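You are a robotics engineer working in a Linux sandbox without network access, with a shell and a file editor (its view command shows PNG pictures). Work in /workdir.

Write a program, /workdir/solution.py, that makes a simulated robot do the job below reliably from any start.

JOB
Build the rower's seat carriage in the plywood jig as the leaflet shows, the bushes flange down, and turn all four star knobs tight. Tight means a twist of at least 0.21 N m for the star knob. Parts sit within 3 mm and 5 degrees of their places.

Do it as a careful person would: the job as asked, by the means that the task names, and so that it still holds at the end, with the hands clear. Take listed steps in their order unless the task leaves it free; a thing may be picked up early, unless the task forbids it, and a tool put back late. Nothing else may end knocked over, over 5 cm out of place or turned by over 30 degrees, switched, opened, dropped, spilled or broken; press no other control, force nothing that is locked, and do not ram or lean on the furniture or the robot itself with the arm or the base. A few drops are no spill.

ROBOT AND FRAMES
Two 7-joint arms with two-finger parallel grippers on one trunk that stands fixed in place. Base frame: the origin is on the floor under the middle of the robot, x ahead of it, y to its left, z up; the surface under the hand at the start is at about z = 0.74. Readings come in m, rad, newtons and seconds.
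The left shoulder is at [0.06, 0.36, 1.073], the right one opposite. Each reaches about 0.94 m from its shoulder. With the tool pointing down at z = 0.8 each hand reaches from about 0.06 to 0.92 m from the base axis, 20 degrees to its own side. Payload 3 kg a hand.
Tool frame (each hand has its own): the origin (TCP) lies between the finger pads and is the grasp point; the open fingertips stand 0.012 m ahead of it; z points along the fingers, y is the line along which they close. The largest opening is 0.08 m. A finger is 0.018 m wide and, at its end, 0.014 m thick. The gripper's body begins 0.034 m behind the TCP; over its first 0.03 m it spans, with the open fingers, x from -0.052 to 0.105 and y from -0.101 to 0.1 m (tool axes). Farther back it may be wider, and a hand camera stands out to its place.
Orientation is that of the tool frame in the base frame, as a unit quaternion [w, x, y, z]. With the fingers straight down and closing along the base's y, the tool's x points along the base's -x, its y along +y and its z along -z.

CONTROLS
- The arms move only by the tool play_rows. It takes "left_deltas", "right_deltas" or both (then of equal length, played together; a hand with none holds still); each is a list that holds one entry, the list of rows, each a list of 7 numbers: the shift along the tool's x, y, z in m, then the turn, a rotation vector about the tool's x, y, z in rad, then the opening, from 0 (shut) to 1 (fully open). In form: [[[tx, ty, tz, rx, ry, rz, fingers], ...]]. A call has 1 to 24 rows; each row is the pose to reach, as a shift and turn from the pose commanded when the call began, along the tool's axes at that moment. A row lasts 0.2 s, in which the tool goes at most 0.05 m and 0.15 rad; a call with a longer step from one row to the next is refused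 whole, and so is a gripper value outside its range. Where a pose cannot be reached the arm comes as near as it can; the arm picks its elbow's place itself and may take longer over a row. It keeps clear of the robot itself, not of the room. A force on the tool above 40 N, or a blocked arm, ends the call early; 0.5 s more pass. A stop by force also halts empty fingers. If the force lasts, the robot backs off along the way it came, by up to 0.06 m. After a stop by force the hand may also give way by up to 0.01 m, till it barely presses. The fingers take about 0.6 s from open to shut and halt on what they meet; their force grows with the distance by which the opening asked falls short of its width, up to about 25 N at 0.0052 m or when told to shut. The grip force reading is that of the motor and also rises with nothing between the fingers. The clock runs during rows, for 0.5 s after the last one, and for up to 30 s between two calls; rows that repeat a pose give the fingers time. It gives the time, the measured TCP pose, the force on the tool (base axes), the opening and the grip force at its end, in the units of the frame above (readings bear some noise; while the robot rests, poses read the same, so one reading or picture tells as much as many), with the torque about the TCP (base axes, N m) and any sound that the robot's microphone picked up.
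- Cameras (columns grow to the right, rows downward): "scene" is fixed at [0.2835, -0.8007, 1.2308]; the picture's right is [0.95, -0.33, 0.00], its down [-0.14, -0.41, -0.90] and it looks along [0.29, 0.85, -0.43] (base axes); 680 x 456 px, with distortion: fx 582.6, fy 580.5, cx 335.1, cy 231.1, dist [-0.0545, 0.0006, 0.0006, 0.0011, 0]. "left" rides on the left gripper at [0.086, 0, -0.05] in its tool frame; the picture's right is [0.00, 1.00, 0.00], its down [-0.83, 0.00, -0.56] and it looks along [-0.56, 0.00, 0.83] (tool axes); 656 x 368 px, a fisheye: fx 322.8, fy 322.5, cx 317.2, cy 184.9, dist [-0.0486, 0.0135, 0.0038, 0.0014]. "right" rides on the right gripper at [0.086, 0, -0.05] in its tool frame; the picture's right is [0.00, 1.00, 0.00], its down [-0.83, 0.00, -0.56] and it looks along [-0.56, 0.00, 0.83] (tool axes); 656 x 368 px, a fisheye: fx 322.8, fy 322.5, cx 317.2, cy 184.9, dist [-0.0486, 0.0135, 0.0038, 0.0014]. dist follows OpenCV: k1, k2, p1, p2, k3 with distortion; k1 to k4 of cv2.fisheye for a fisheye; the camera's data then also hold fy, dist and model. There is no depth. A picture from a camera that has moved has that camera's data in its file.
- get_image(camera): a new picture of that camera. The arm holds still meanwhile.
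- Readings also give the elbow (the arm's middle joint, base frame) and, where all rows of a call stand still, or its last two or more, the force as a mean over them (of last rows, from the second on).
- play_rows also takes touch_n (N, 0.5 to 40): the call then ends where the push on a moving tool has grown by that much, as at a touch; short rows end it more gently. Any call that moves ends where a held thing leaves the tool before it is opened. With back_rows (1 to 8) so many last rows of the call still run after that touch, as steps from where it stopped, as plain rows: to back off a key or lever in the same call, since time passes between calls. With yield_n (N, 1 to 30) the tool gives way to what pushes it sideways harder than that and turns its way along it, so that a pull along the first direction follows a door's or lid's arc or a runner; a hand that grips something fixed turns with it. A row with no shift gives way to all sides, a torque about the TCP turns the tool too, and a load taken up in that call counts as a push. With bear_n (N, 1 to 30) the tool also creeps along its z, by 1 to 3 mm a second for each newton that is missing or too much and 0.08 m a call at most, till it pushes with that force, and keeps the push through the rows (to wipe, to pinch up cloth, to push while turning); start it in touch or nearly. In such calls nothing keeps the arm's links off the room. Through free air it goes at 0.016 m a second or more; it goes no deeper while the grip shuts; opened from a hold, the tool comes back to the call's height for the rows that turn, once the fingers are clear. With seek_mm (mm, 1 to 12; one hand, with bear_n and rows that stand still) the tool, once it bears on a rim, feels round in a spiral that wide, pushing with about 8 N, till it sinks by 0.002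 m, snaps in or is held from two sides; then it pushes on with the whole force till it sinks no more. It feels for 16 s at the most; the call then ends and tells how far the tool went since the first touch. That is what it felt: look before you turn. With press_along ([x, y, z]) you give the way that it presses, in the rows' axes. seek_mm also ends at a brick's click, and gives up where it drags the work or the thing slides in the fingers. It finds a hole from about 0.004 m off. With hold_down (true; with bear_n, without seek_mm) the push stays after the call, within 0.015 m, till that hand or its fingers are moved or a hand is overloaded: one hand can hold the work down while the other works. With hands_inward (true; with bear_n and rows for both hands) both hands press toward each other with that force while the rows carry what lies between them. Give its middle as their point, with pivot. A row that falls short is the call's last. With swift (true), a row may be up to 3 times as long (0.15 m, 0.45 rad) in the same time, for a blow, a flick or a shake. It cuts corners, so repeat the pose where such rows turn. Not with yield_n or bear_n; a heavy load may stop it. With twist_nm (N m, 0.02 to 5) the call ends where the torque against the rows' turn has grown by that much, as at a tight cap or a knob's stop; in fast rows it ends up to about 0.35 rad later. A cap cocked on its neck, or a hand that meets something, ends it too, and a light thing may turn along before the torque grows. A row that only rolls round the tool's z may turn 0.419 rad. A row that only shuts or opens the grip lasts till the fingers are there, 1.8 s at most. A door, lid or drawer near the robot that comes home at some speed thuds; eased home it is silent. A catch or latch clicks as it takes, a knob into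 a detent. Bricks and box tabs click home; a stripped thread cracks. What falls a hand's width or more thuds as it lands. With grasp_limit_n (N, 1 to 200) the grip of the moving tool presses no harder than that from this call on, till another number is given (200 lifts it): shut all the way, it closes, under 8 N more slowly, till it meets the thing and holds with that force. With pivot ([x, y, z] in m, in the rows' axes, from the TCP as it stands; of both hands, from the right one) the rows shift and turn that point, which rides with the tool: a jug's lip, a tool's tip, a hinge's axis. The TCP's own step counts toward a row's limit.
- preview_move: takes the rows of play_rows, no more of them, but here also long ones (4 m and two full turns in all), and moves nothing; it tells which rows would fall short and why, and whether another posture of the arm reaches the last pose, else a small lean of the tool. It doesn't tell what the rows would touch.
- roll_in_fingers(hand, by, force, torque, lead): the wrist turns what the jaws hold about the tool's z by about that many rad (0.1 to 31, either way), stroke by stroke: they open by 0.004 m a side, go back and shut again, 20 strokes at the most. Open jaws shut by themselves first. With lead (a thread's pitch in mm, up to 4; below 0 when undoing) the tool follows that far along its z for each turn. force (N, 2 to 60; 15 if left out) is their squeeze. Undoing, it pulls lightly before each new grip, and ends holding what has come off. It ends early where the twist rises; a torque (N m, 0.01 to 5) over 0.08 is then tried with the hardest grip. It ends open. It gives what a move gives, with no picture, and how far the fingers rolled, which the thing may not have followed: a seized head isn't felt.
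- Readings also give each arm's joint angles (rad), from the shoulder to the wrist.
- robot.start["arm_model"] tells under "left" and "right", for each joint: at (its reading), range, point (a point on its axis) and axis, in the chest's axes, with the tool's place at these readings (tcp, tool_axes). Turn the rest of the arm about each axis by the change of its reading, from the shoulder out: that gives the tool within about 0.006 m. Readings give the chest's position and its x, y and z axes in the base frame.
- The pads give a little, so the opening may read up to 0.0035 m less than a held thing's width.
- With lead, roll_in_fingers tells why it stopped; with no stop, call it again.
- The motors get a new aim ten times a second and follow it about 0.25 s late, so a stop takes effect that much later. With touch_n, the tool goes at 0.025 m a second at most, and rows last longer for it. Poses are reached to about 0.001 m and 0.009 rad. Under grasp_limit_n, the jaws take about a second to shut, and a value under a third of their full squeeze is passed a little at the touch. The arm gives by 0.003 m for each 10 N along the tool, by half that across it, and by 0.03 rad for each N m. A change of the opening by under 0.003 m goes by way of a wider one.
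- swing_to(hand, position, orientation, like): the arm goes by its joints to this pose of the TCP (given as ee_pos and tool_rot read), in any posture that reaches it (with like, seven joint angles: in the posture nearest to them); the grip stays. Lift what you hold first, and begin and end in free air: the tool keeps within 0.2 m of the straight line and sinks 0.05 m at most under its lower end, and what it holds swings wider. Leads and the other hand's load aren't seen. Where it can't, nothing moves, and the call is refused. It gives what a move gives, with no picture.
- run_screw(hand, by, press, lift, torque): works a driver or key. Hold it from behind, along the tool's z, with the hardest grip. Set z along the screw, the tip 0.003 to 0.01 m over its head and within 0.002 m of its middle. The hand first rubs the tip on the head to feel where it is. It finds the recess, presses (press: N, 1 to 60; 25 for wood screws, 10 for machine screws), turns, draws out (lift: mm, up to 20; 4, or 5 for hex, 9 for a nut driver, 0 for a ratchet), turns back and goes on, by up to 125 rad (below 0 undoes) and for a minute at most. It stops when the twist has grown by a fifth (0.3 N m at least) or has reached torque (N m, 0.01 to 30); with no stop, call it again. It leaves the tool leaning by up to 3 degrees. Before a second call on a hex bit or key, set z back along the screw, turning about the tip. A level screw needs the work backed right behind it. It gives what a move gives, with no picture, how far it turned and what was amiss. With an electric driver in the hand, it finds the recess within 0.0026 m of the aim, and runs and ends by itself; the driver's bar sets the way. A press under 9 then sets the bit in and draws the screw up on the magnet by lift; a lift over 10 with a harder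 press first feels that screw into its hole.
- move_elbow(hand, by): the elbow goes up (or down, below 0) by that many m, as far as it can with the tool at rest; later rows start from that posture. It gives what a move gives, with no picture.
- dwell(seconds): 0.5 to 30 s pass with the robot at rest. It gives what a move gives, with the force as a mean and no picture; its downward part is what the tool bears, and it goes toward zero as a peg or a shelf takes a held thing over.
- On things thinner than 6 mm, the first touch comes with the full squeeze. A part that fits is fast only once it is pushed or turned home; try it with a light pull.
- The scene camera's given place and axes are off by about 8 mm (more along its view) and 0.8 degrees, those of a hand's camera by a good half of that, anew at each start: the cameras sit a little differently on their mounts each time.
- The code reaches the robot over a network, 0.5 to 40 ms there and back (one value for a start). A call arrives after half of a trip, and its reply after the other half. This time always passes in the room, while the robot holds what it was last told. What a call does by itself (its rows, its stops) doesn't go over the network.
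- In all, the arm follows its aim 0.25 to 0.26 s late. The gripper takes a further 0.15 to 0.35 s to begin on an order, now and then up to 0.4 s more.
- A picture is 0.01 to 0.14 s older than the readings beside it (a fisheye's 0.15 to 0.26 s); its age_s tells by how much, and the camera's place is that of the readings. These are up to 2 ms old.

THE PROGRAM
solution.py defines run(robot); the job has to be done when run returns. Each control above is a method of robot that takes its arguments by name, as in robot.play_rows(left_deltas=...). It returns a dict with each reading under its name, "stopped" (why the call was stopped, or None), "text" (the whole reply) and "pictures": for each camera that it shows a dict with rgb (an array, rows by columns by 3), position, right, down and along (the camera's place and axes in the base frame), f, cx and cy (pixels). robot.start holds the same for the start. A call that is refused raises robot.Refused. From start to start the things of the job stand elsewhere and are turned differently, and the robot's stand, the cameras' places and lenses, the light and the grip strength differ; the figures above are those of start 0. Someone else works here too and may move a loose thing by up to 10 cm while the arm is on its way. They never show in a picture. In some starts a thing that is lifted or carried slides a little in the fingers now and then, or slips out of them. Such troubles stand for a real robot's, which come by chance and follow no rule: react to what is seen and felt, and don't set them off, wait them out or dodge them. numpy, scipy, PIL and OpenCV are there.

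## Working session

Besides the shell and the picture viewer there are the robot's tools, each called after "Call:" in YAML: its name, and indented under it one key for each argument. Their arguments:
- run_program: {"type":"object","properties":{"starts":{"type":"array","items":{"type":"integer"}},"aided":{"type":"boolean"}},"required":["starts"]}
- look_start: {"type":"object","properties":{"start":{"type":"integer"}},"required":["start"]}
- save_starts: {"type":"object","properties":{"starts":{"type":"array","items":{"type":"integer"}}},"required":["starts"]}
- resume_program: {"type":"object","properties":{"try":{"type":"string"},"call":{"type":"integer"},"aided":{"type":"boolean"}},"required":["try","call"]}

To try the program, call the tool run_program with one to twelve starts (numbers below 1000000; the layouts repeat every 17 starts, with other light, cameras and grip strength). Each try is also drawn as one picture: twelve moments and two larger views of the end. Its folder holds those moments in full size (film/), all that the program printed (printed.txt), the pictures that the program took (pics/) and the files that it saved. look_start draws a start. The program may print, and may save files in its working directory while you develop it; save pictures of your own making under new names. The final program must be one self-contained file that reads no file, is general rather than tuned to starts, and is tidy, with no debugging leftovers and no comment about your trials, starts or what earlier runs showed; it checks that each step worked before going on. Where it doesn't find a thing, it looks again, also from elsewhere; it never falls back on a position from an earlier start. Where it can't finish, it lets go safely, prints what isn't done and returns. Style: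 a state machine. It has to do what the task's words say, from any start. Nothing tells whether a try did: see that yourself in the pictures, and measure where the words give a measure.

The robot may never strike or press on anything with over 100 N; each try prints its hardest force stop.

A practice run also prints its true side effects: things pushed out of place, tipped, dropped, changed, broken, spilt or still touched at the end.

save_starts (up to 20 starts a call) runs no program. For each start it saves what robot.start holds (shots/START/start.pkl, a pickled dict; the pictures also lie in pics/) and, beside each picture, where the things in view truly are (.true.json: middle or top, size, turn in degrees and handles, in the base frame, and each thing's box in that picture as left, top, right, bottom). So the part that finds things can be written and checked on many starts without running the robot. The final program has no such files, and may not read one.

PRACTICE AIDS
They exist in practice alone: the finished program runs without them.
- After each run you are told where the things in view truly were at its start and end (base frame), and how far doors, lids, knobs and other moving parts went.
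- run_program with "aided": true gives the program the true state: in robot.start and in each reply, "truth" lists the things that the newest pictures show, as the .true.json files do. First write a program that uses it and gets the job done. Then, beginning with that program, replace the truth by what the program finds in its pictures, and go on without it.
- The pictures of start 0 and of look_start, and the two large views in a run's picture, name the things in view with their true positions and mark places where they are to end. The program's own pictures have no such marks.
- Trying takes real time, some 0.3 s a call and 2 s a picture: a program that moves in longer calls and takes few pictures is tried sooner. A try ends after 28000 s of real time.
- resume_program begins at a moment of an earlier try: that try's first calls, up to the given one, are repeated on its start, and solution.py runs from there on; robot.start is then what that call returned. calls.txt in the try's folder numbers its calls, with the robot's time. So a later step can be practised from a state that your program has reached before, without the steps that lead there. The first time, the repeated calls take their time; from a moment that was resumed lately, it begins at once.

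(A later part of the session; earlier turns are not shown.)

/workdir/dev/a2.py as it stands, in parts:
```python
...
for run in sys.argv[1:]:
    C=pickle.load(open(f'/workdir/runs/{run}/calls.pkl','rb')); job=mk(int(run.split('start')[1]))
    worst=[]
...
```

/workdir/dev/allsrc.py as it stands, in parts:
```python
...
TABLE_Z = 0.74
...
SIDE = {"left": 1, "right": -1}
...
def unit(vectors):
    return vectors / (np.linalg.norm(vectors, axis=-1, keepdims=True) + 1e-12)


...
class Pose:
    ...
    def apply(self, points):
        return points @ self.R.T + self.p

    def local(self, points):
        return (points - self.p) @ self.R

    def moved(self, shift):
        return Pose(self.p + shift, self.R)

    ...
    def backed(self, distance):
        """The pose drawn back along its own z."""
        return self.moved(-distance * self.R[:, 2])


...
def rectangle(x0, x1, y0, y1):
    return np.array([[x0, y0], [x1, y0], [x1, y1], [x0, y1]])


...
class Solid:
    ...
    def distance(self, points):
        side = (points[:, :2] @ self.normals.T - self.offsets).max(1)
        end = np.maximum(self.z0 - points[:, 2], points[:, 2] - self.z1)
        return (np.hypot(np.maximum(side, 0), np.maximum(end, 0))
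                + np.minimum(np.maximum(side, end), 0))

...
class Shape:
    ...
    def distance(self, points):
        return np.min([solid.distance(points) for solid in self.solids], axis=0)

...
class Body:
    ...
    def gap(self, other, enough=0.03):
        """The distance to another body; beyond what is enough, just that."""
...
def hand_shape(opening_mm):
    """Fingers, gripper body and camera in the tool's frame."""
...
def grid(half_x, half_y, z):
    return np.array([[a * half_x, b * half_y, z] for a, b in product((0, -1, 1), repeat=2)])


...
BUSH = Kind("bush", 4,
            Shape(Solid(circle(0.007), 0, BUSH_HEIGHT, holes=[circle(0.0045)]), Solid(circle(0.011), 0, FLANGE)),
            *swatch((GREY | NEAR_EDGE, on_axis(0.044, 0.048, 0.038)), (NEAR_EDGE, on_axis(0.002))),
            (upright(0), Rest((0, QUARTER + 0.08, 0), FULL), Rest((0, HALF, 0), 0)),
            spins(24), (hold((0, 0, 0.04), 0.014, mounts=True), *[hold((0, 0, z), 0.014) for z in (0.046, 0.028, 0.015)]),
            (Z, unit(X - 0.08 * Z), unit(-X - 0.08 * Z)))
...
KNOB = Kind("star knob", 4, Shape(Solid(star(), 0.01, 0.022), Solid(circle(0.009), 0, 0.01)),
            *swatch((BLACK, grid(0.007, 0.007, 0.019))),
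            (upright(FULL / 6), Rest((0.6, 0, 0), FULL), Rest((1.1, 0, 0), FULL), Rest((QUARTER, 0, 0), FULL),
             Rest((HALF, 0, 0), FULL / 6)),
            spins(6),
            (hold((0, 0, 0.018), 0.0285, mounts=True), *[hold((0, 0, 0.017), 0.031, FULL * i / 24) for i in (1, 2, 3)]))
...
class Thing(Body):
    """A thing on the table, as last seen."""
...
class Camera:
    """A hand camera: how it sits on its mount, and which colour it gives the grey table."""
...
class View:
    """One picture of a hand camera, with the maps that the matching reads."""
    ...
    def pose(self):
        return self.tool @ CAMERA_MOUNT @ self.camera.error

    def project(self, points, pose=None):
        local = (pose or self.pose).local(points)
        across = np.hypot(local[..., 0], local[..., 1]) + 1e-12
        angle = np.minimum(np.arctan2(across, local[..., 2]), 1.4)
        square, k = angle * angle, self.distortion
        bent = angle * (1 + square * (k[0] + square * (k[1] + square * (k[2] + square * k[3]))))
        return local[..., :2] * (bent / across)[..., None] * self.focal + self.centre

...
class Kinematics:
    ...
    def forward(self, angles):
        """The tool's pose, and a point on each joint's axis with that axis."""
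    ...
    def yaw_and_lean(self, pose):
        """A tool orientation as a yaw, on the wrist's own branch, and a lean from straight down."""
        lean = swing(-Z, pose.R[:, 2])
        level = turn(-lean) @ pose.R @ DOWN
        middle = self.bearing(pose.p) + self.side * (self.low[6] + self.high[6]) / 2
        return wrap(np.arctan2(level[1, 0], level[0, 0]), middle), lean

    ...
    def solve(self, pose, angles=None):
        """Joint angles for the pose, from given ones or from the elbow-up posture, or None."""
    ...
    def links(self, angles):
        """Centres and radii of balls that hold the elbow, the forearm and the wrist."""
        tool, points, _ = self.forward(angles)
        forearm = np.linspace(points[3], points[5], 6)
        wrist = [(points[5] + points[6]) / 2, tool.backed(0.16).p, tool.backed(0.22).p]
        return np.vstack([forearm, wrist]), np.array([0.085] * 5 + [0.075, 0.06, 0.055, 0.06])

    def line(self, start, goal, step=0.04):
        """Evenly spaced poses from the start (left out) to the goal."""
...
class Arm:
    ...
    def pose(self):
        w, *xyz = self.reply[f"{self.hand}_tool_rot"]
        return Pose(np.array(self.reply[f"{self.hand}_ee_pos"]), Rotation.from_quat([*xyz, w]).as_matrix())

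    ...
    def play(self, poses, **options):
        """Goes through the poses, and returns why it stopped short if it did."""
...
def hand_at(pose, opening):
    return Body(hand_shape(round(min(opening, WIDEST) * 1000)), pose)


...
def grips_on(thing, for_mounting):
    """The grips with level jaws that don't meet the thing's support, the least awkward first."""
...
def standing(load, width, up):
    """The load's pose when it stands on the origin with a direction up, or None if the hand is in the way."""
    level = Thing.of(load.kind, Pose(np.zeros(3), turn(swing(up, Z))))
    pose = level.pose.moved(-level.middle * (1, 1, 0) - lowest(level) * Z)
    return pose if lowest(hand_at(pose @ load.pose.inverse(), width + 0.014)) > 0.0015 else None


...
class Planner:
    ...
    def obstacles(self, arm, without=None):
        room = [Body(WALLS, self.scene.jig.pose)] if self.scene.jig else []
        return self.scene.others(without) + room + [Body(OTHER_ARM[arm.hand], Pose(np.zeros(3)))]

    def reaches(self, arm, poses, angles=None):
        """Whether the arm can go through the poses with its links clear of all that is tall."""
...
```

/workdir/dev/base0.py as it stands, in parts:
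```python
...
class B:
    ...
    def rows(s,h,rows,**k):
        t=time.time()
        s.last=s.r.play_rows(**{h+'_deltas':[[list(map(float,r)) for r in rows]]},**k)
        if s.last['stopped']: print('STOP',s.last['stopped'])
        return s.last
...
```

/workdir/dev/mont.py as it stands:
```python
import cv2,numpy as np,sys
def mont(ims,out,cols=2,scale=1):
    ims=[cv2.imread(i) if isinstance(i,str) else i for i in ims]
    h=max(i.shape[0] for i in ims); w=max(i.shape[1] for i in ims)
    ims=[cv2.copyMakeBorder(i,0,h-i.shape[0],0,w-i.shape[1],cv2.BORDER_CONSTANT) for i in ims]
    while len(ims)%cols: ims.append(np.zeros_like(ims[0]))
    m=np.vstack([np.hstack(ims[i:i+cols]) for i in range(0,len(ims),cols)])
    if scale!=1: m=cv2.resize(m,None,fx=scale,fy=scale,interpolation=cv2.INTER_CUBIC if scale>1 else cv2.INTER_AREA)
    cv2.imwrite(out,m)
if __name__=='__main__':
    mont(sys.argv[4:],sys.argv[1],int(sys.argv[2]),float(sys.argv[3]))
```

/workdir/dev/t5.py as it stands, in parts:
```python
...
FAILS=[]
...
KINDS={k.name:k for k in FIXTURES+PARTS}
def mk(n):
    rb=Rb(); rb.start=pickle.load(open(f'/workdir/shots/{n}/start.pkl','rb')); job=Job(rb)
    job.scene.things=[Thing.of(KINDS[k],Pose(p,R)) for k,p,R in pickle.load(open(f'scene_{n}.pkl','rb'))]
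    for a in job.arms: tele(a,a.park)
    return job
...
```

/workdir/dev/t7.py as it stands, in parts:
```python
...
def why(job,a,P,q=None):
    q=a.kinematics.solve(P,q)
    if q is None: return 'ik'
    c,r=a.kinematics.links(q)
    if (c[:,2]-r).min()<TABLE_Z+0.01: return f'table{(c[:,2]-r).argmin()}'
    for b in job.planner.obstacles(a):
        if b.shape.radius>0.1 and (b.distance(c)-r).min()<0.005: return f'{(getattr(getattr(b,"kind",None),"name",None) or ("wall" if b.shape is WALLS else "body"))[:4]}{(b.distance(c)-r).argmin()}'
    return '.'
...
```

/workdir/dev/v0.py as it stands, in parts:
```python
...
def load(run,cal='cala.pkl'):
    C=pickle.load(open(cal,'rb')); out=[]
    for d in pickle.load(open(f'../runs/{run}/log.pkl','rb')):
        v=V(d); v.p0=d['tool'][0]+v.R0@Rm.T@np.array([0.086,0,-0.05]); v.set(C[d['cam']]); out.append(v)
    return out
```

```bash
cd /workdir; cut -c1-330 runs/012_start5/printed.txt | head -50; python3 - <<'E'
import pickle,numpy as np
L=pickle.load(open('/workdir/runs/012_start5/log.pkl','rb'))
for i,d in enumerate(L): 
    if i>=36: print(i,d['stack'][:3],d['cam'],np.round(d['tool'][0],3))
E
```

```text
[  37 v11 c35] jig [0.607 0.1   0.74 ] [ 0.    -0.     0.001] [0.692]
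[  72 v21 c67] jig [0.607 0.1   0.74 ] [ 0. -0. -0.] [0.68]
[ 237 v39 c123] survey [('leaflet', [0.926, 0.099, 0.872], np.float64(0.77)), ('cover plate', [0.674, -0.278, 0.76], np.float64(0.89)), ('star knob', [0.661, 0.254, 0.753], np.float64(0.65)), ('bush', [0.711, 0.235, 0.748], np.float64(0.5))] missing ['plate rest']
[ 253 v41 c129] approach 0.559 [np.float64(0.54), np.float64(0.57)] 2
[ 258 v41 c139] grasp bush [0.698 0.568 0.766] 0.559 left (0.0286 [-0. -0.  0.]) [0.294 0.    0.199] 0.013
[ 268 v44 c147] load [-1.249  0.285 -0.192] [0.    0.023 0.   ] [0.567]
[ 276 v44 c155] felt [ 0.8  1.4 62.1]
[ 283 v44 c156] sought [-0.461  0.67  -0.689]
[ 287 v45 c161] inspect bush [0.308 0.456 0.184] 0.7631
[ 293 v47 c167] approach 0.457 [np.float64(0.44), np.float64(0.47)] 2
[ 299 v47 c177] grasp bush [0.744 0.146 0.766] 0.457 left (0.05855 [ 0. -0.  0.]) [-0.028 -0.     0.2  ] 0.0135
[ 307 v50 c185] load [-0.289  0.273 -0.419] [-0.001  0.005 -0.   ] [0.633]
[ 312 v50 c191] felt [-0.4 -1.  61.9]
[ 326 v50 c192] sought [-1.171 -0.92  -0.589]
[ 330 v51 c197] inspect bush [-0.334 -0.624 -1.073] 0.6058
[ 336 v53 c203] approach 0.5551 [np.float64(0.56), np.float64(0.55)] 2
[ 342 v53 c212] grasp bush [0.784 0.214 0.766] 0.5551 left (0.03752 [ 0. -0.  0.]) [-0.147  0.    -0.001] 0.0133
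[ 351 v56 c220] load [-0.445  0.344  0.036] [-0.001  0.015  0.   ] [0.609]
[ 362 v56 c229] felt [-0.215 -0.351 -0.386]
[ 366 v57 c234] inspect bush [-0.035 -0.085  0.041] 0.7536
[ 374 v59 c240] approach 0.7134 [np.float64(0.7), np.float64(0.73)] 2
[ 385 v61 c246] approach 0.8137 [np.float64(0.79), np.float64(0.84)] 2
[ 392 v61 c256] grasp star knob [0.646 0.33  0.76 ] 0.8137 left (0.2071 [-0. -0.  0.]) [ 0.118 -0.     0.001] 0.0284
[ 399 v64 c263] load [-1.529  0.273  0.885] [-0.    -0.002  0.001] [0.855]
[ 399 v64 c263] set down star knob [0.42  0.24  0.765] (0.3927 [-0. -0.  0.])
[ 402 v64 c265] touched [-1.509  0.855 -0.301]
No bush can be picked; looking again.
[ 461 v83 c325] survey [('leaflet', [0.926, 0.099, 0.872], np.float64(0.77)), ('cover plate', [0.674, -0.278, 0.76], np.float64(0.88)), ('star knob', [0.661, 0.253, 0.753], np.float64(0.64)), ('star knob', [0.419, 0.24, 0.75], np.float64(0.79)), ('bush', [0.713, 0.235, 0.748], np.float64(0.45))] missing ['plate rest']
[ 471 v85 c332] approach 0.6944 [np.float64(0.71), np.float64(0.68)] 2
No bush can be picked; looking again.
[ 524 v103 c387] survey [('leaflet', [0.925, 0.099, 0.873], np.float64(0.77)), ('cover plate', [0.674, -0.278, 0.759], np.float64(0.89)), ('star knob', [0.661, 0.254, 0.753], np.float64(0.65)), ('star knob', [0.419, 0.24, 0.75], np.float64(0.78)), ('bush', [0.713, 0.235, 0.748], np.float64(0.44))] missing ['plate rest']
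No bush can be picked; looking again.
[ 575 v121 c442] survey [('leaflet', [0.925, 0.099, 0.873], np.float64(0.77)), ('cover plate', [0.674, -0.278, 0.76], np.float64(0.88)), ('star knob', [0.661, 0.254, 0.753], np.float64(0.62)), ('star knob', [0.419, 0.24, 0.75], np.float64(0.79)), ('bush', [0.714, 0.235, 0.748], np.float64(0.46))] missing ['plate rest']
No bush can be picked; looking again.
Not mounted: bush, large roller, large roller, small roller, small roller, seat block, cover plate, star knob, star knob, star knob, star knob.
[ 580 v121 c443] end 549.7 troubles 0 picks 6
36 ['survey', 'run', 'run'] left [0.678 0.531 0.99 ]
37 ['survey', 'run', 'run'] left [0.508 0.531 0.991]
38 ['survey', 'run', 'run'] left [0.339 0.528 0.991]
39 ['view_of', 'approach', 'run'] left [0.693 0.572 0.931]
40 ['approach', 'run', 'run'] left [0.699 0.567 0.84 ]
41 ['grasp', 'run', 'run'] left [0.698 0.567 0.78 ]
42 ['grasp', 'run', 'run'] left [0.698 0.566 0.811]
43 ['measure_load', 'mount', 'run'] left [0.636 0.172 0.886]
44 ['inspect', 'run', 'run'] left [0.636 0.175 0.871]
45 ['view_of', 'approach', 'run'] left [0.738 0.149 0.93 ]
46 ['approach', 'run', 'run'] left [0.744 0.146 0.84 ]
47 ['grasp', 'run', 'run'] left [0.744 0.146 0.78 ]
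48 ['grasp', 'run', 'run'] left [0.744 0.146 0.81 ]
49 ['measure_load', 'mount', 'run'] left [0.57  0.149 0.888]
50 ['inspect', 'run', 'run'] left [0.567 0.148 0.871]
51 ['view_of', 'approach', 'run'] left [0.778 0.218 0.933]
52 ['approach', 'run', 'run'] left [0.783 0.215 0.841]
53 ['grasp', 'run', 'run'] left [0.783 0.214 0.78 ]
54 ['grasp', 'run', 'run'] left [0.784 0.215 0.81 ]
55 ['measure_load', 'mount', 'run'] left [0.636 0.024 0.888]
56 ['inspect', 'run', 'run'] left [0.635 0.026 0.87 ]
57 ['view_of', 'approach', 'run'] left [0.656 0.264 0.904]
58 ['approach', 'run', 'run'] left [0.669 0.256 0.822]
59 ['view_of', 'approach', 'run'] left [0.641 0.335 0.914]
60 ['approach', 'run', 'run'] left [0.644 0.33  0.833]
61 ['grasp', 'run', 'run'] left [0.646 0.331 0.774]
62 ['grasp', 'run', 'run'] left [0.646 0.332 0.803]
63 ['measure_load', 'set_down', 'run'] left [0.646 0.332 0.803]
64 ['set_down', 'run', 'run'] left [0.419 0.241 0.815]
65 ['survey', 'run', 'run'] left [0.649 0.219 0.989]
66 ['survey', 'run', 'run'] left [0.479 0.222 0.99 ]
67 ['survey', 'run', 'run'] left [0.309 0.22  0.989]
68 ['survey', 'run', 'run'] left [0.308 0.4   0.99 ]
69 ['survey', 'run', 'run'] left [0.478 0.399 0.99 ]
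70 ['survey', 'run', 'run'] left [0.649 0.401 0.989]
71 ['survey', 'run', 'run'] left [0.65 0.56 0.99]
72 ['survey', 'run', 'run'] left [0.48  0.558 0.991]
73 ['survey', 'run', 'run'] left [0.308 0.56  0.989]
74 ['survey', 'run', 'run'] right [0.648 0.041 0.99 ]
75 ['survey', 'run', 'run'] right [0.478 0.041 0.989]
76 ['survey', 'run', 'run'] right [0.307 0.042 0.989]
77 ['survey', 'run', 'run'] right [ 0.307 -0.139  0.99 ]
78 ['survey', 'run', 'run'] right [ 0.478 -0.138  0.991]
79 ['survey', 'run', 'run'] right [ 0.648 -0.136  0.99 ]
80 ['survey', 'run', 'run'] right [ 0.648 -0.298  0.99 ]
81 ['survey', 'run', 'run'] right [ 0.477 -0.299  0.992]
82 ['survey', 'run', 'run'] right [ 0.308 -0.3    0.99 ]
83 ['view_of', 'approach', 'run'] left [0.661 0.264 0.902]
84 ['approach', 'run', 'run'] left [0.668 0.255 0.82 ]
85 ['survey', 'run', 'run'] left [0.679 0.16  0.99 ]
86 ['survey', 'run', 'run'] left [0.509 0.161 0.99 ]
87 ['survey', 'run', 'run'] left [0.338 0.162 0.989]
88 ['survey', 'run', 'run'] left [0.338 0.341 0.99 ]
89 ['survey', 'run', 'run'] left [0.509 0.339 0.986]
90 ['survey', 'run', 'run'] left [0.678 0.34  0.987]
91 ['survey', 'run', 'run'] left [0.677 0.5   0.987]
92 ['survey', 'run', 'run'] left [0.508 0.499 0.987]
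93 ['survey', 'run', 'run'] left [0.34  0.501 0.989]
94 ['survey', 'run', 'run'] right [ 0.677 -0.018  0.988]
95 ['survey', 'run', 'run'] right [ 0.506 -0.018  0.99 ]
96 ['survey', 'run', 'run'] right [ 0.338 -0.017  0.989]
97 ['survey', 'run', 'run'] right [ 0.337 -0.198  0.991]
98 ['survey', 'run', 'run'] right [ 0.508 -0.198  0.99 ]
99 ['survey', 'run', 'run'] right [ 0.677 -0.198  0.989]
100 ['survey', 'run', 'run'] right [ 0.677 -0.36   0.991]
101 ['survey', 'run', 'run'] right [ 0.505 -0.357  0.989]
102 ['survey', 'run', 'run'] right [ 0.338 -0.356  0.991]
103 ['survey', 'run', 'run'] right [0.648 0.011 0.99 ]
104 ['survey', 'run', 'run'] right [0.476 0.013 0.989]
105 ['survey', 'run', 'run'] right [0.306 0.013 0.989]
106 ['survey', 'run', 'run'] right [ 0.306 -0.17   0.991]
107 ['survey', 'run', 'run'] right [ 0.477 -0.17   0.99 ]
108 ['survey', 'run', 'run'] right [ 0.647 -0.168  0.989]
109 ['survey', 'run', 'run'] right [ 0.648 -0.329  0.99 ]
110 ['survey', 'run', 'run'] right [ 0.478 -0.328  0.989]
111 ['survey', 'run', 'run'] right [ 0.309 -0.328  0.991]
112 ['survey', 'run', 'run'] left [0.647 0.191 0.99 ]
113 ['survey', 'run', 'run'] left [0.478 0.19  0.99 ]
114 ['survey', 'run', 'run'] left [0.31  0.19  0.992]
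115 ['survey', 'run', 'run'] left [0.31 0.37 0.99]
116 ['survey', 'run', 'run'] left [0.479 0.37  0.989]
117 ['survey', 'run', 'run'] left [0.65  0.369 0.988]
118 ['survey', 'run', 'run'] left [0.649 0.528 0.988]
119 ['survey', 'run', 'run'] left [0.478 0.528 0.99 ]
120 ['survey', 'run', 'run'] left [0.311 0.528 0.991]
```

```bash
cd /workdir; grep -n -i -E "seek|roll" runs/011_start13/calls.txt | cut -c1-250 | head -30; cat shots/5/pics/*scene*.true.json | python3 -c "
import json,sys
d=json.load(sys.stdin)
for t in (d if isinstance(d,list) else d['things']): print({k:v for k,v in t.items() if k not in('box','handles')})" | cut -c1-260
```

```text
556:556 760.1 s roll_in_fingers
557:557 825.4 s roll_in_fingers
558:558 850.2 s roll_in_fingers
805:805 1233.3 s roll_in_fingers
806:806 1299.0 s roll_in_fingers
807:807 1324.7 s roll_in_fingers
845:845 1448.4 s roll_in_fingers
846:846 1513.1 s roll_in_fingers
847:847 1540.1 s roll_in_fingers
880:880 1647.3 s roll_in_fingers
881:881 1712.9 s roll_in_fingers
882:882 1737.2 s roll_in_fingers
{'name': 'flanged bush', 'centre': [0.783, 0.214, 0.766], 'size': [0.022, 0.022, 0.052], 'yaw': -120.0, 'tilt': 0, 'foot_top_z': [0.74, 0.792]}
{'name': 'large roller', 'centre': [0.496, -0.084, 0.764], 'size': [0.044, 0.044, 0.049], 'yaw': 128.0, 'tilt': 0, 'foot_top_z': [0.74, 0.789]}
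{'name': 'flanged bush', 'centre': [0.711, 0.235, 0.748], 'size': [0.022, 0.022, 0.052], 'yaw': 11.0, 'tilt': 94, 'foot_top_z': [0.732, 0.765]}
{'name': 'large roller', 'centre': [0.415, 0.104, 0.764], 'size': [0.044, 0.044, 0.049], 'yaw': 48.0, 'tilt': 0, 'foot_top_z': [0.74, 0.789]}
{'name': 'flanged bush', 'centre': [0.698, 0.567, 0.766], 'size': [0.022, 0.022, 0.052], 'yaw': 118.0, 'tilt': 0, 'foot_top_z': [0.74, 0.792]}
{'name': 'small roller', 'centre': [0.737, 0.02, 0.764], 'size': [0.028, 0.028, 0.049], 'yaw': -116.0, 'tilt': 0, 'foot_top_z': [0.74, 0.789]}
{'name': 'flanged bush', 'centre': [0.744, 0.146, 0.766], 'size': [0.022, 0.022, 0.052], 'yaw': -98.0, 'tilt': 0, 'foot_top_z': [0.74, 0.792]}
{'name': 'small roller', 'centre': [0.42, -0.085, 0.764], 'size': [0.028, 0.028, 0.049], 'yaw': 169.0, 'tilt': 0, 'foot_top_z': [0.74, 0.789]}
{'name': 'seat block', 'centre': [0.533, 0.35, 0.766], 'size': [0.08, 0.022, 0.051], 'yaw': 148.0, 'tilt': 0, 'foot_top_z': [0.74, 0.791]}
{'name': 'cover plate', 'centre': [0.673, -0.278, 0.76], 'size': [0.21, 0.12, 0.022], 'yaw': -43.0, 'tilt': 6, 'foot_top_z': [0.737, 0.783]}
{'name': 'star knob', 'centre': [0.661, 0.254, 0.754], 'size': [0.032, 0.029, 0.022], 'yaw': -1.0, 'tilt': 44, 'foot_top_z': [0.732, 0.775]}
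{'name': 'star knob', 'centre': [0.787, 0.375, 0.751], 'size': [0.032, 0.029, 0.022], 'yaw': -164.0, 'tilt': 0, 'foot_top_z': [0.74, 0.762]}
{'name': 'star knob', 'centre': [0.53, 0.441, 0.751], 'size': [0.032, 0.029, 0.022], 'yaw': -49.0, 'tilt': 0, 'foot_top_z': [0.74, 0.762]}
{'name': 'star knob', 'centre': [0.646, 0.33, 0.76], 'size': [0.032, 0.029, 0.022], 'yaw': -109.0, 'tilt': 0, 'foot_top_z': [0.749, 0.771]}
{'name': 'plate rest', 'centre': [0.625, -0.219, 0.746], 'size': [0.072, 0.1, 0.012], 'yaw': -86.0, 'tilt': 0, 'foot_top_z': [0.74, 0.752]}
{'name': 'peg board', 'centre': [0.67, 0.395, 0.752], 'size': [0.25, 0.12, 0.024], 'yaw': -90.0, 'tilt': 0, 'foot_top_z': [0.74, 0.764]}
```

```bash
cd /workdir/dev; cat > v1.py <<'E'
from util import *
L=pickle.load(open(f'/workdir/runs/{sys.argv[1]}/log.pkl','rb'))
ims=[L[int(i)]['rgb'][...,::-1] for i in sys.argv[2:]]
while len(ims)%2: ims.append(ims[0]*0)
cv2.imwrite('/workdir/pics/v1.png',np.vstack([np.hstack(ims[i:i+2]) for i in range(0,len(ims),2)]))
E
python3 v1.py 012_start5 57 58 83 65
```

```text
(no output)
```

View /workdir/pics/v1.png

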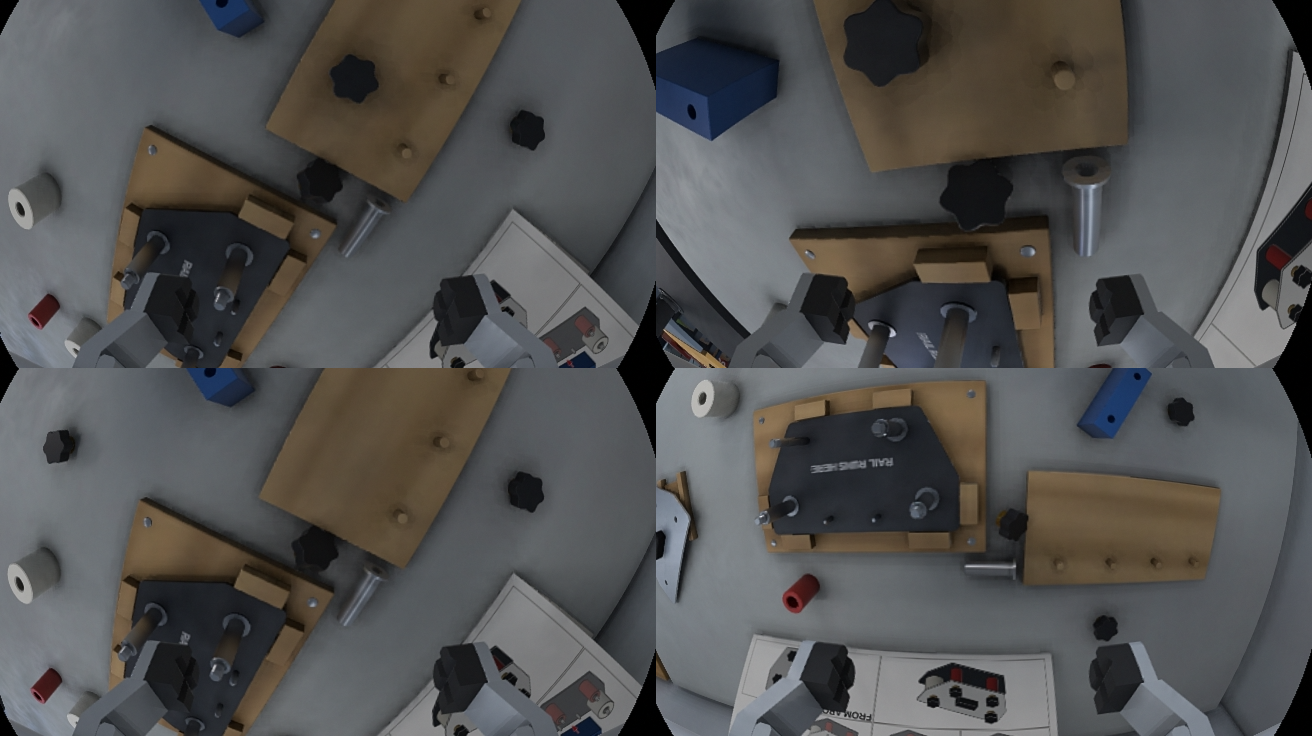

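View /workdir/start0/pics/000_scene.png

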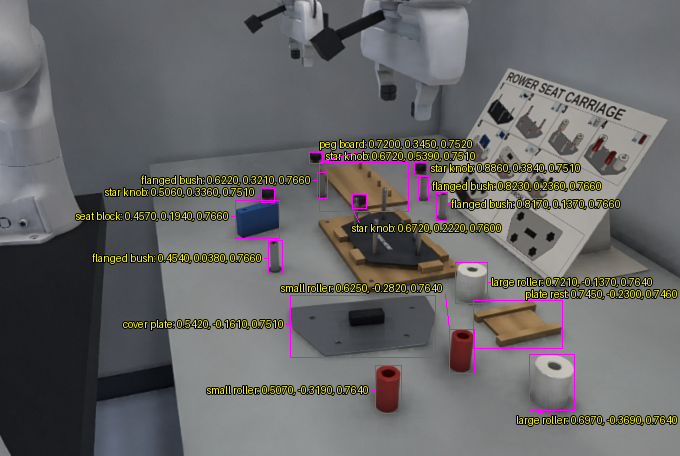

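```bash
cd /workdir/dev; cat > v2.py <<'E'
from util import *
L=pickle.load(open(f'/workdir/runs/012_start5/log.pkl','rb'))
ims=[]
for i in (39,41):
  d=L[i]; cam=Camera(); cam.error=Pose(*d['err']); v=View(d,cam,np.array(d['tool'][0]),d['opening']); print(d['opening'])
  for x in (0.009,):
    zz,yy=np.meshgrid(np.arange(-0.05,0.02,0.0002),np.arange(-0.08,0.08,0.0002),indexing='ij')
    P=v.tool.apply(np.stack([np.full_like(zz,x),yy,zz],-1)); uv=v.project(P).astype(np.float32)
    im=np.clip(cv2.remap(d['rgb'],uv[...,0],uv[...,1],cv2.INTER_LINEAR)[...,::-1]*1.5,0,255).astype(np.uint8).copy()
    for z in np.arange(-0.04,0.02,0.01): cv2.line(im,(0,int((z+0.05)/0.0002)),(800,int((z+0.05)/0.0002)),(0,160,0),1)
    for s in hand_shape(round(d['opening']*1000)).solids[:4]:
        a,b=s.corners.min(0),s.corners.max(0); cv2.rectangle(im,(int((a[1]+0.08)/0.0002),int((a[2]+0.05)/0.0002)),(int((b[1]+0.08)/0.0002),int((b[2]+0.05)/0.0002)),(0,0,255),1)
    ims.append(im)
cv2.imwrite('/workdir/pics/v2.png',np.vstack(ims))
E
python3 v2.py; python3 - <<'E'
import cv2,numpy as np
im=cv2.imread('/workdir/shots/0/pics/000_scene.png') if False else None
import pickle
s=pickle.load(open('/workdir/shots/0/start.pkl','rb')); im=s['pictures']['scene']['rgb'][...,::-1]
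cv2.imwrite('/workdir/pics/v3.png',cv2.resize(im[0:140,230:490],None,fx=4,fy=4,interpolation=cv2.INTER_CUBIC))
E
```

```text
0.0799
0.013
```

View /workdir/pics/v2.png

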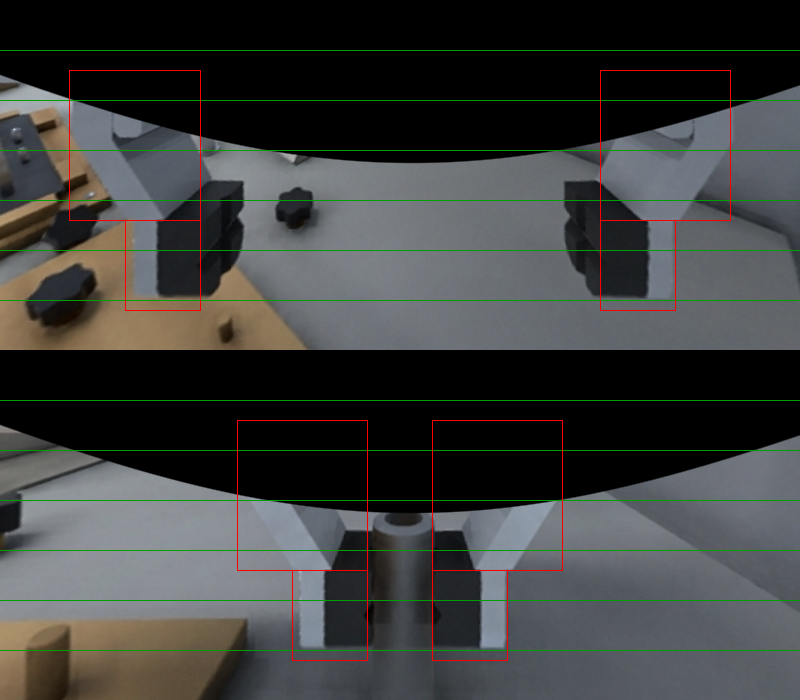

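View /workdir/pics/v3.png

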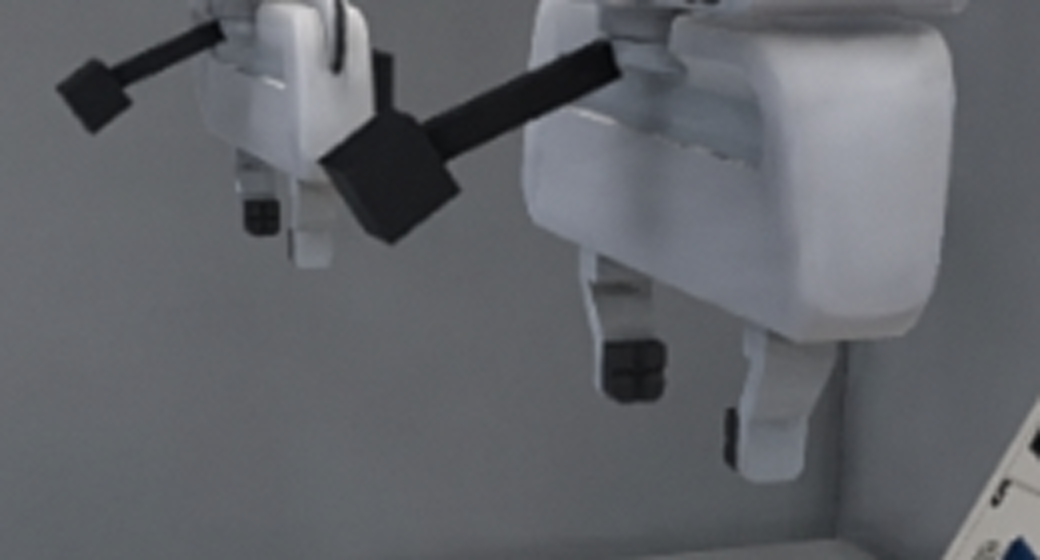

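```bash
cd /workdir/dev; cat > t9.py <<'E'
from t5 import *
L=pickle.load(open(f'/workdir/runs/012_start5/log.pkl','rb'))
for i in (57,59,85,120):
    job=mk(5); job.scene.things=[Thing(KINDS[k].shape,Pose(p,R),KINDS[k],s,m) for k,p,R,m,s in L[i]['things']]; pl=job.planner; a=job.arms[0]
    for th in job.scene.things:
        if th.kind in (KNOB,BUSH) and th.pose.R[2,2]<0.95:
            res=[]
            for g in grips_on(th,False):
                obs=pl.obstacles(a,th); op=g.width+0.008
                gaps=[min((hand_at(g.tool.backed(b),op).gap(o,0.02),getattr(getattr(o,'kind',None),'name','x')) for o in obs) for b in (0,0.025)]
                st=[bool(standing(g.load,g.width,up)) for up in th.kind.stands]
                if any(st) and min(gaps)[0]>-0.003: res.append((round(min(gaps)[0]*1000,1),min(gaps)[1],round(g.back*1000,1),round(np.degrees(np.arccos(-g.tool.R[2,2]))),g.width,g.load.pose.local(np.zeros(3)).round(3),st,pl.reaches(a,[g.tool]),round(hand_at(g.tool,op).gap(th)*1000,1)))
            print(i,th.kind.name,th.middle,th.pose.R[:,2],len(res))
            for r in sorted(res,key=lambda r:-r[0])[:5]: print('    ',r)
E
timeout 500 python3 t9.py
```

```text
57 star knob [0.6602 0.2537 0.7523] [0.2356 0.6706 0.7035] 19
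     (np.float64(2.7), 'bush', 7.0, 7, 0.031, array([0.005, 0.001, 0.022]), [True], True, np.float64(4.0))
     (np.float64(1.4), 'peg board', 7.0, 3, 0.0285, array([ 0.005, -0.   ,  0.023]), [True], True, np.float64(4.2))
     (np.float64(1.3), 'peg board', 7.0, 8, 0.0285, array([ 0.006, -0.   ,  0.022]), [True], True, np.float64(4.2))
     (np.float64(1.1), 'bush', 7.0, 10, 0.031, array([0.004, 0.001, 0.023]), [True], True, np.float64(4.0))
     (np.float64(0.4), 'bush', 7.0, 17, 0.031, array([0.003, 0.001, 0.023]), [True], True, np.float64(4.0))
57 bush [0.7111 0.2353 0.7481] [ 0.013  -0.9972 -0.0739] 19
     (np.float64(-0.2), 'star knob', 7.0, 12, 0.014, array([0.007, 0.   , 0.016]), [False, True, False], True, np.float64(3.4))
     (np.float64(-0.6), 'star knob', np.float64(5.7), 12, 0.014, array([0.006, 0.   , 0.016]), [False, True, False], True, np.float64(3.4))
     (np.float64(-0.6), 'star knob', 7.0, 3, 0.014, array([-0.007, -0.   ,  0.014]), [False, False, True], True, np.float64(3.0))
     (np.float64(-0.6), 'star knob', 7.0, 3, 0.014, array([0.007, 0.   , 0.014]), [False, True, False], True, np.float64(3.0))
     (np.float64(-0.9), 'star knob', 7.0, 4, 0.014, array([-0.007, -0.   ,  0.015]), [False, False, True], True, np.float64(4.0))
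59 star knob [0.6607 0.2535 0.752 ] [0.2245 0.6349 0.7392] 22
     (np.float64(2.4), 'bush', 7.0, 7, 0.031, array([0.005, 0.001, 0.022]), [True], True, np.float64(4.0))
     (np.float64(2.4), 'bush', 7.0, 8, 0.031, array([0.004, 0.001, 0.023]), [True], True, np.float64(4.0))
     (np.float64(1.6), 'bush', 4.0, 7, 0.031, array([0.003, 0.001, 0.02 ]), [True], True, np.float64(4.0))
     (np.float64(1.3), 'bush', 7.0, 13, 0.031, array([0.003, 0.001, 0.023]), [True], True, np.float64(4.0))
     (np.float64(0.8), 'peg board', 7.0, 5, 0.0285, array([0.005, 0.   , 0.023]), [True], True, np.float64(4.2))
59 bush [0.7113 0.2348 0.7476] [ 0.0143 -0.9962 -0.0863] 19
     (np.float64(-0.3), 'star knob', 7.0, 12, 0.014, array([0.007, 0.   , 0.016]), [False, True, False], True, np.float64(3.4))
     (np.float64(-0.5), 'star knob', np.float64(5.6), 12, 0.014, array([ 0.006, -0.   ,  0.016]), [False, True, False], True, np.float64(3.4))
     (np.float64(-0.7), 'star knob', 7.0, 3, 0.014, array([-0.007, -0.   ,  0.014]), [False, False, True], True, np.float64(3.0))
     (np.float64(-0.7), 'star knob', 7.0, 3, 0.014, array([ 0.007, -0.   ,  0.014]), [False, True, False], True, np.float64(3.0))
     (np.float64(-1.0), 'star knob', 7.0, 5, 0.014, array([-0.007, -0.   ,  0.015]), [False, False, True], True, np.float64(4.0))
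85 star knob [0.6609 0.2536 0.7539] [0.2247 0.6963 0.6816] 22
     (np.float64(2.3), 'bush', 4.0, 5, 0.031, array([0.003, 0.001, 0.02 ]), [True], True, np.float64(4.0))
     (np.float64(2.3), 'bush', 7.0, 5, 0.031, array([0.005, 0.001, 0.022]), [True], True, np.float64(4.0))
     (np.float64(2.3), 'bush', 7.0, 11, 0.031, array([0.004, 0.001, 0.023]), [True], True, np.float64(4.0))
     (np.float64(1.3), 'peg board', 7.0, 18, 0.031, array([0.003, 0.001, 0.023]), [True], True, np.float64(4.0))
     (np.float64(1.2), 'bush', 4.0, 11, 0.031, array([0.002, 0.001, 0.02 ]), [True], True, np.float64(4.0))
85 bush [0.7135 0.2351 0.7485] [ 0.099  -0.9935 -0.0555] 11
     (np.float64(0.4), 'star knob', 7.0, 11, 0.014, array([0.007, 0.   , 0.016]), [False, True, False], False, np.float64(3.4))
     (np.float64(-0.6), 'star knob', 7.0, 3, 0.014, array([-0.007, -0.   ,  0.015]), [False, False, True], True, np.float64(4.0))
     (np.float64(-0.6), 'star knob', 7.0, 3, 0.014, array([0.007, 0.   , 0.015]), [False, True, False], True, np.float64(4.0))
     (np.float64(-1.6), 'star knob', 7.0, 4, 0.014, array([-0.007,  0.   ,  0.014]), [False, False, True], True, np.float64(3.0))
     (np.float64(-1.6), 'star knob', 7.0, 4, 0.014, array([ 0.007, -0.   ,  0.014]), [False, True, False], True, np.float64(3.0))
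120 star knob [0.6606 0.2537 0.7528] [0.2155 0.6641 0.7159] 22
     (np.float64(2.5), 'bush', 7.0, 5, 0.031, array([0.005, 0.001, 0.022]), [True], True, np.float64(4.0))
     (np.float64(2.5), 'bush', 7.0, 8, 0.031, array([0.004, 0.001, 0.023]), [True], True, np.float64(4.0))
     (np.float64(2.1), 'peg board', 4.0, 5, 0.031, array([0.003, 0.001, 0.02 ]), [True], True, np.float64(4.0))
     (np.float64(2.1), 'bush', 7.0, 15, 0.031, array([0.003, 0.001, 0.023]), [True], True, np.float64(4.0))
     (np.float64(0.9), 'peg board', 7.0, 5, 0.0285, array([ 0.005, -0.   ,  0.023]), [True], True, np.float64(4.2))
120 bush [0.713  0.2353 0.7485] [ 0.0857 -0.9948 -0.0555] 16
     (np.float64(0.2), 'star knob', 7.0, 11, 0.014, array([ 0.007, -0.   ,  0.016]), [False, True, False], False, np.float64(3.4))
     (np.float64(-0.8), 'star knob', 7.0, 3, 0.014, array([-0.007,  0.   ,  0.015]), [False, False, True], True, np.float64(4.0))
     (np.float64(-0.8), 'star knob', 7.0, 3, 0.014, array([ 0.007, -0.   ,  0.015]), [False, True, False], True, np.float64(4.0))
     (np.float64(-1.2), 'star knob', 7.0, 4, 0.014, array([-0.007,  0.   ,  0.014]), [False, False, True], True, np.float64(3.0))
     (np.float64(-1.2), 'star knob', 7.0, 4, 0.014, array([ 0.007, -0.   ,  0.014]), [False, True, False], True, np.float64(3.0))
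```

```bash
cd /workdir/dev; cat > t10.py <<'E'
from t7 import *
job=mk(7); print(play(job))
for h,s,P,th,load,q in FAILS:
    a=job.arms[h=='right']; k=a.kinematics; print(h,s.p,s.R[:,2],P.p,k.yaw_and_lean(s),q); job.scene.things=th
    for via in (None,(0.55,0.2),(0.45,0.3)):
      for rise in (0.09,0.2):
        stops=[p.moved(max(0,TABLE_Z+rise-p.p[2])*Z) for p in (s,P)]
        if via: stops[1:1]=[Pose(np.array([via[0],via[1],TABLE_Z+max(rise,.2)]),p.R) for p in (s,P)]
        qq=q;o=''
        for leg in zip([s,*stops],[*stops,P]):
            for pose in k.line(*leg):
                w=why(job,a,pose,qq); o+=w+'/'+why(job,a,pose)+' '; n=k.solve(pose,qq); qq=qq if n is None else n
            o+='| '
        print(via,rise,o,qq)
E
timeout 500 python3 t10.py
```

```text
['[rescue star knob right m5 [ 0.58 -0.04] tilt 15->15 at [ 0.5  -0.12] up 1.0 3s]', '[rescue star knob left m5 [0.85 0.02] tilt 22->23 at [0.42 0.12] up 1.0 1s]', 'buL', 'buL', 'buL', '[bush left m12 [0.65 0.4 ] tilt 20->75 at [ 0.42 -0.04] up 1.0 5s]', 'via:park', 'buR', 'laR', 'laR', 'smR', 'smR', 'seR', 'coR', 'stR', 'stL', 'stL', '[star knob left m2 [0.94 0.35] tilt 45->45 at [ 0.5 -0. ] up 1.0 2s]', 'NOROUTE:park', 'stR']
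left [0.4621 0.005  0.7952] [ 0.7011 -0.0923 -0.7071] [0.36 0.36 1.05] (np.float64(-3.2724923474893677), array([-0.1025, -0.7787,  0.    ])) [ 1.4962  0.6349 -0.7295  2.2021 -2.2064  0.1992 -0.111 ]
None 0.09 ./. | ./. ./. ./. ./. ./. ./. ./. ./. ./. ./. ./. ./. ./. ./. wall0/. wall0/ik wall0/ik wall0/ik wall1/ik wall1/ik wall1/ik wall1/ik wall1/. wall1/. wall2/. wall2/. wall2/. wall2/. wall2/. | wall2/. |  [ 0.7603 -1.0179 -0.6909  2.7875 -0.5972  1.3024  0.5291]
None 0.2 ./. ./. ./. ./. | ./. ./. ./. ./. ./. ./. ik/. ik/. ik/. ik/. ik/. ik/. ik/. ik/. ik/. ik/. ik/. ik/. ik/. ik/. ik/. ik/. ik/. ik/. ik/. ik/. ik/. ik/. ik/. | ik/. |  [ 2.7302  0.2587 -2.1619  2.6875 -1.018   0.0715 -0.9814]
(0.55, 0.2) 0.09 ./. | ./. ./. ./. ./. ./. ./. ./ik | ./. ./. ./. ./. ./. ./. ./. ./. ./. ./. ./. ik/. ik/. ik/. ik/. ik/. ik/. ik/. ik/. ik/. ik/. ik/. ik/. ik/. ik/. ik/. ik/. ik/. ik/. | ik/. ik/. ik/. ik/. ik/. ik/. ik/. | ik/. |  [ 1.3027  0.4593 -1.2078  2.1649 -2.177  -0.4606  0.5408]
(0.55, 0.2) 0.2 ./. ./. ./. ./. | ./. ./. ./. ./. ./. ./ik | ./. ./. ./. ./. ./. ./. ./. ./. ./. ./. ./. ik/. ik/. ik/. ik/. ik/. ik/. ik/. ik/. ik/. ik/. ik/. ik/. ik/. ik/. ik/. ik/. ik/. ik/. | ik/. ik/. ik/. ik/. ik/. ik/. ik/. | ik/. |  [ 1.3226  0.4784 -1.2377  2.1739 -2.1309 -0.475   0.5009]
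(0.45, 0.3) 0.09 ./. | ./. ./. ./. ./. ./ik ./ik ./ik wall0/ik | wall0/ik wall0/ik wall0/ik wall0/ik wall0/ik wall0/ik wall0/ik wall0/ik wall0/ik wall0/ik wall0/ik wall0/ik wall0/ik wall0/ik wall0/ik wall0/. wall0/. wall0/. wall0/. wall0/. wall0/. wall0/. ./. ./. ./. ./. ./. ./. ./. | wall0/. wall1/. wall1/. wall2/. | wall2/. |  [ 0.7018 -0.9814 -0.6448  2.7935 -0.5504  1.2704  0.4855]
(0.45, 0.3) 0.2 ./. ./. ./. ./. | ./. ./. ./. ./. ./ik ik/ik ik/ik ik/ik | ik/ik ik/ik ik/ik ik/ik ik/ik ik/ik ik/ik ik/ik ik/ik ./ik ./ik ./ik ./ik ./ik ./ik ./. ik/. ik/. ik/. ik/. ik/. ik/. ik/. ik/. ik/. ik/. ik/. ik/. ik/. | ik/. ik/. ik/. ik/. | ik/. |  [ 1.6694  0.2512 -1.7208  2.4544 -2.4301 -0.465   1.0607]
```

```bash
cd /workdir/dev; grep -n -i "blocked" ../runs/012_start16/printed.txt | cut -c1-400 | head -3; cat > a3.py <<'E'
from t7 import *
C=pickle.load(open(f'/workdir/runs/012_start16/calls.pkl','rb')); job=mk(16)
for i,c in enumerate(C):
    if c.get('stopped') and 'blocked' in c['stopped']:
        for cc in C[i-2:i+1]:
            h='left' if 'left_deltas' in c['args'] else 'right'; a=job.arms[h=='right']; a.reply=cc
            print(i,cc['name'],cc['stack'][:5],cc['stopped'],a.pose.p,a.pose.R[:,2],a.kinematics.yaw_and_lean(a.pose),a.angles,cc[h+'_elbow'],a.kinematics.solve(a.pose))
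        cen,r=a.kinematics.links(a.angles); print(cen)
        for b in job.planner.obstacles(a):
            if b.shape.radius>0.1: print(getattr(getattr(b,'kind',None),'name','x'),b.pose.p,(b.distance(cen)-r).round(3))
        print(np.array(c['args'][h+'_deltas'][0])[-1]); print(c['left_ee_pos'],c['right_ee_pos'],c['left_elbow'],c['right_elbow'])
E
python3 a3.py
```

```text
263:In approach: the left arm stopped on its way: stopped in row 9 (left hand): the arm was blocked (forearm on something outside); the commanded pose is now the measured one.
1492 dwell ['call', 'rest', '_look2', 'set_down', 'run'] None [ 0.4591 -0.0005  0.8079] [-0.0022  0.0039 -1.    ] (np.float64(-1.1793339141463717), array([ 0.0039,  0.0022, -0.    ])) [-0.117  0.644  0.805  2.197 -0.819  0.635  0.108] [0.3016, 0.3247, 1.2905] [ 0.7352  0.4364 -0.0006  2.252  -0.0025  0.4574 -0.4428]Traceback (most recent call last):
  File "/workdir/dev/a3.py", line 7, in <module>
    print(i,cc['name'],cc['stack'][:5],cc['stopped'],a.pose.p,a.pose.R[:,2],a.kinematics.yaw_and_lean(a.pose),a.angles,cc[h+'_elbow'],a.kinematics.solve(a.pose))
                                                     ^^^^^^
  File "allsrc", line 956, in pose
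KeyError: 'left_tool_rot'
```

```bash
cd /workdir/dev; sed -i 's/for cc in C\[i-2:i+1\]:/for cc in (C[i-2],c):/' a3.py; python3 a3.py
```

```text
1492 dwell ['call', 'rest', '_look2', 'set_down', 'run'] None [ 0.4591 -0.0005  0.8079] [-0.0022  0.0039 -1.    ] (np.float64(-1.1793339141463717), array([ 0.0039,  0.0022, -0.    ])) [-0.117  0.644  0.805  2.197 -0.819  0.635  0.108] [0.3016, 0.3247, 1.2905] [ 0.7352  0.4364 -0.0006  2.252  -0.0025  0.4574 -0.4428]
1492 play_rows ['call', 'play', 'move', 'travel', 'travel'] stopped in row 9 (left hand): the arm was blocked (forearm on something outside); the commanded pose is now the measured one [0.4008 0.2045 0.9418] [ 0.0107  0.0013 -0.9999] (np.float64(-0.5175986311788154), array([ 0.0013, -0.0107,  0.    ])) [-1.817  0.499  2.169  2.752 -0.609  0.775  0.354] [0.0992, 0.4827, 1.37] [ 0.4284 -0.309   0.0008  2.7846 -0.0087  0.6569 -0.082 ]
[[0.099  0.4835 1.3727]
 [0.1475 0.4411 1.3277]
 [0.1961 0.3987 1.2828]
 [0.2446 0.3563 1.2379]
 [0.2932 0.3139 1.193 ]
 [0.3417 0.2715 1.148 ]
 [0.3706 0.2379 1.0948]
 [0.3988 0.2042 1.1016]
 [0.3981 0.2041 1.1616]]
jig [ 0.657  -0.0498  0.7403] [0.693 0.627 0.563 0.502 0.438 0.384 0.339 0.335 0.383]
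leaflet [ 0.9672 -0.067   0.74  ] [0.964 0.889 0.815 0.742 0.669 0.607 0.565 0.546 0.571]
peg board [0.7196 0.2449 0.74  ] [0.753 0.688 0.622 0.556 0.491 0.435 0.391 0.384 0.429]
cover plate [ 0.795  -0.1317  0.7462] [0.956 0.877 0.799 0.72  0.642 0.573 0.521 0.496 0.53 ]
x [ 0.657  -0.0498  0.7403] [0.007 0.05  0.092 0.134 0.177 0.229 0.278 0.316 0.311]
x [0. 0. 0.] [0.668 0.626 0.584 0.541 0.499 0.467 0.448 0.419 0.414]
[ 0.3721  0.0442 -0.2406  0.0021 -0.0042 -1.1793  1.    ]
[0.4008, 0.2045, 0.9418] [0.3594, -0.362, 1.0493] [0.0992, 0.4827, 1.37] [-0.0906, -0.1992, 1.3191]
```

```bash
cd /workdir/dev; cat > a4.py <<'E'
from t7 import *
import matplotlib; matplotlib.use('Agg'); import matplotlib.pyplot as plt
runs=sys.argv[1:]; fig,ax=plt.subplots(len(runs),2,figsize=(18,3.3*len(runs)),squeeze=False)
for r,run in enumerate(runs):
    C=[c for c in pickle.load(open(f'/workdir/runs/{run}/calls.pkl','rb')) if 'left_elbow' in c][:1500]; job=mk(0)
    for j,a in enumerate(job.arms):
        S=[]
        for c in C:
            a.reply=c; _,pts,_=a.kinematics.forward(a.angles); ax_=unit(pts[5]-pts[0]); e=pts[3]-pts[0]; lat=unit(np.cross(Z,ax_)); up=np.cross(ax_,lat)
            S.append((np.degrees(np.arctan2(e@lat,e@up))*SIDE[a.hand],abs(pts[3][1])*100,a.pose.p[1]*100*SIDE[a.hand],a.pose.p[0]*100))
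        ax[r,j].plot(S); ax[r,j].grid(); ax[r,j].set_title(run+a.hand)
ax[0,0].legend(['swivel out','elbow |y|','tcp y','tcp x'])
plt.tight_layout(); plt.savefig('/workdir/pics/a4.png',dpi=80)
E
python3 a4.py 012_start16 012_start2 012_start5
```

```text
Traceback (most recent call last):
  File "/workdir/dev/a4.py", line 2, in <module>
    import matplotlib; matplotlib.use('Agg'); import matplotlib.pyplot as plt
    ^^^^^^^^^^^^^^^^^
ModuleNotFoundError: No module named 'matplotlib'
```

View /workdir/pics/a4.png

```text
The path /workdir/pics/a4.png does not exist. Please provide a valid path.
```

```bash
cd /workdir/dev; cat > a4.py <<'E'
from t7 import *
runs=sys.argv[1:]; rows=[]
for r,run in enumerate(runs):
    C=[c for c in pickle.load(open(f'/workdir/runs/{run}/calls.pkl','rb')) if 'left_elbow' in c][:1500]; job=mk(0); row=[]
    for j,a in enumerate(job.arms):
        S=[]
        for c in C:
            a.reply=c; _,pts,_=a.kinematics.forward(a.angles); ax_=unit(pts[5]-pts[0]); e=pts[3]-pts[0]; lat=unit(np.cross(Z,ax_)); up=np.cross(ax_,lat)
            S.append((np.degrees(np.arctan2(e@lat,e@up))*SIDE[a.hand],abs(pts[3][1])*100,a.pose.p[1]*100*SIDE[a.hand],a.pose.p[0]*100))
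        S=np.array(S); im=np.full((300,750,3),255,np.uint8)
        for v in range(-40,100,20): cv2.line(im,(0,200-2*v),(750,200-2*v),(200,200,200) if v else (0,0,0)); cv2.putText(im,str(v),(0,200-2*v),0,0.4,(0,0,0))
        for k,col in enumerate([(0,0,255),(255,0,0),(0,160,0),(160,160,160)]): cv2.polylines(im,[np.c_[np.linspace(20,745,len(S)),200-2*S[:,k]].astype(np.int32)],False,col)
        cv2.putText(im,run+a.hand,(50,15),0,0.5,(0,0,0)); row.append(im)
    rows.append(np.hstack(row))
cv2.imwrite('/workdir/pics/a4.png',np.vstack(rows))
E
python3 a4.py 012_start16 012_start2 012_start5
```

```text
(no output)
```

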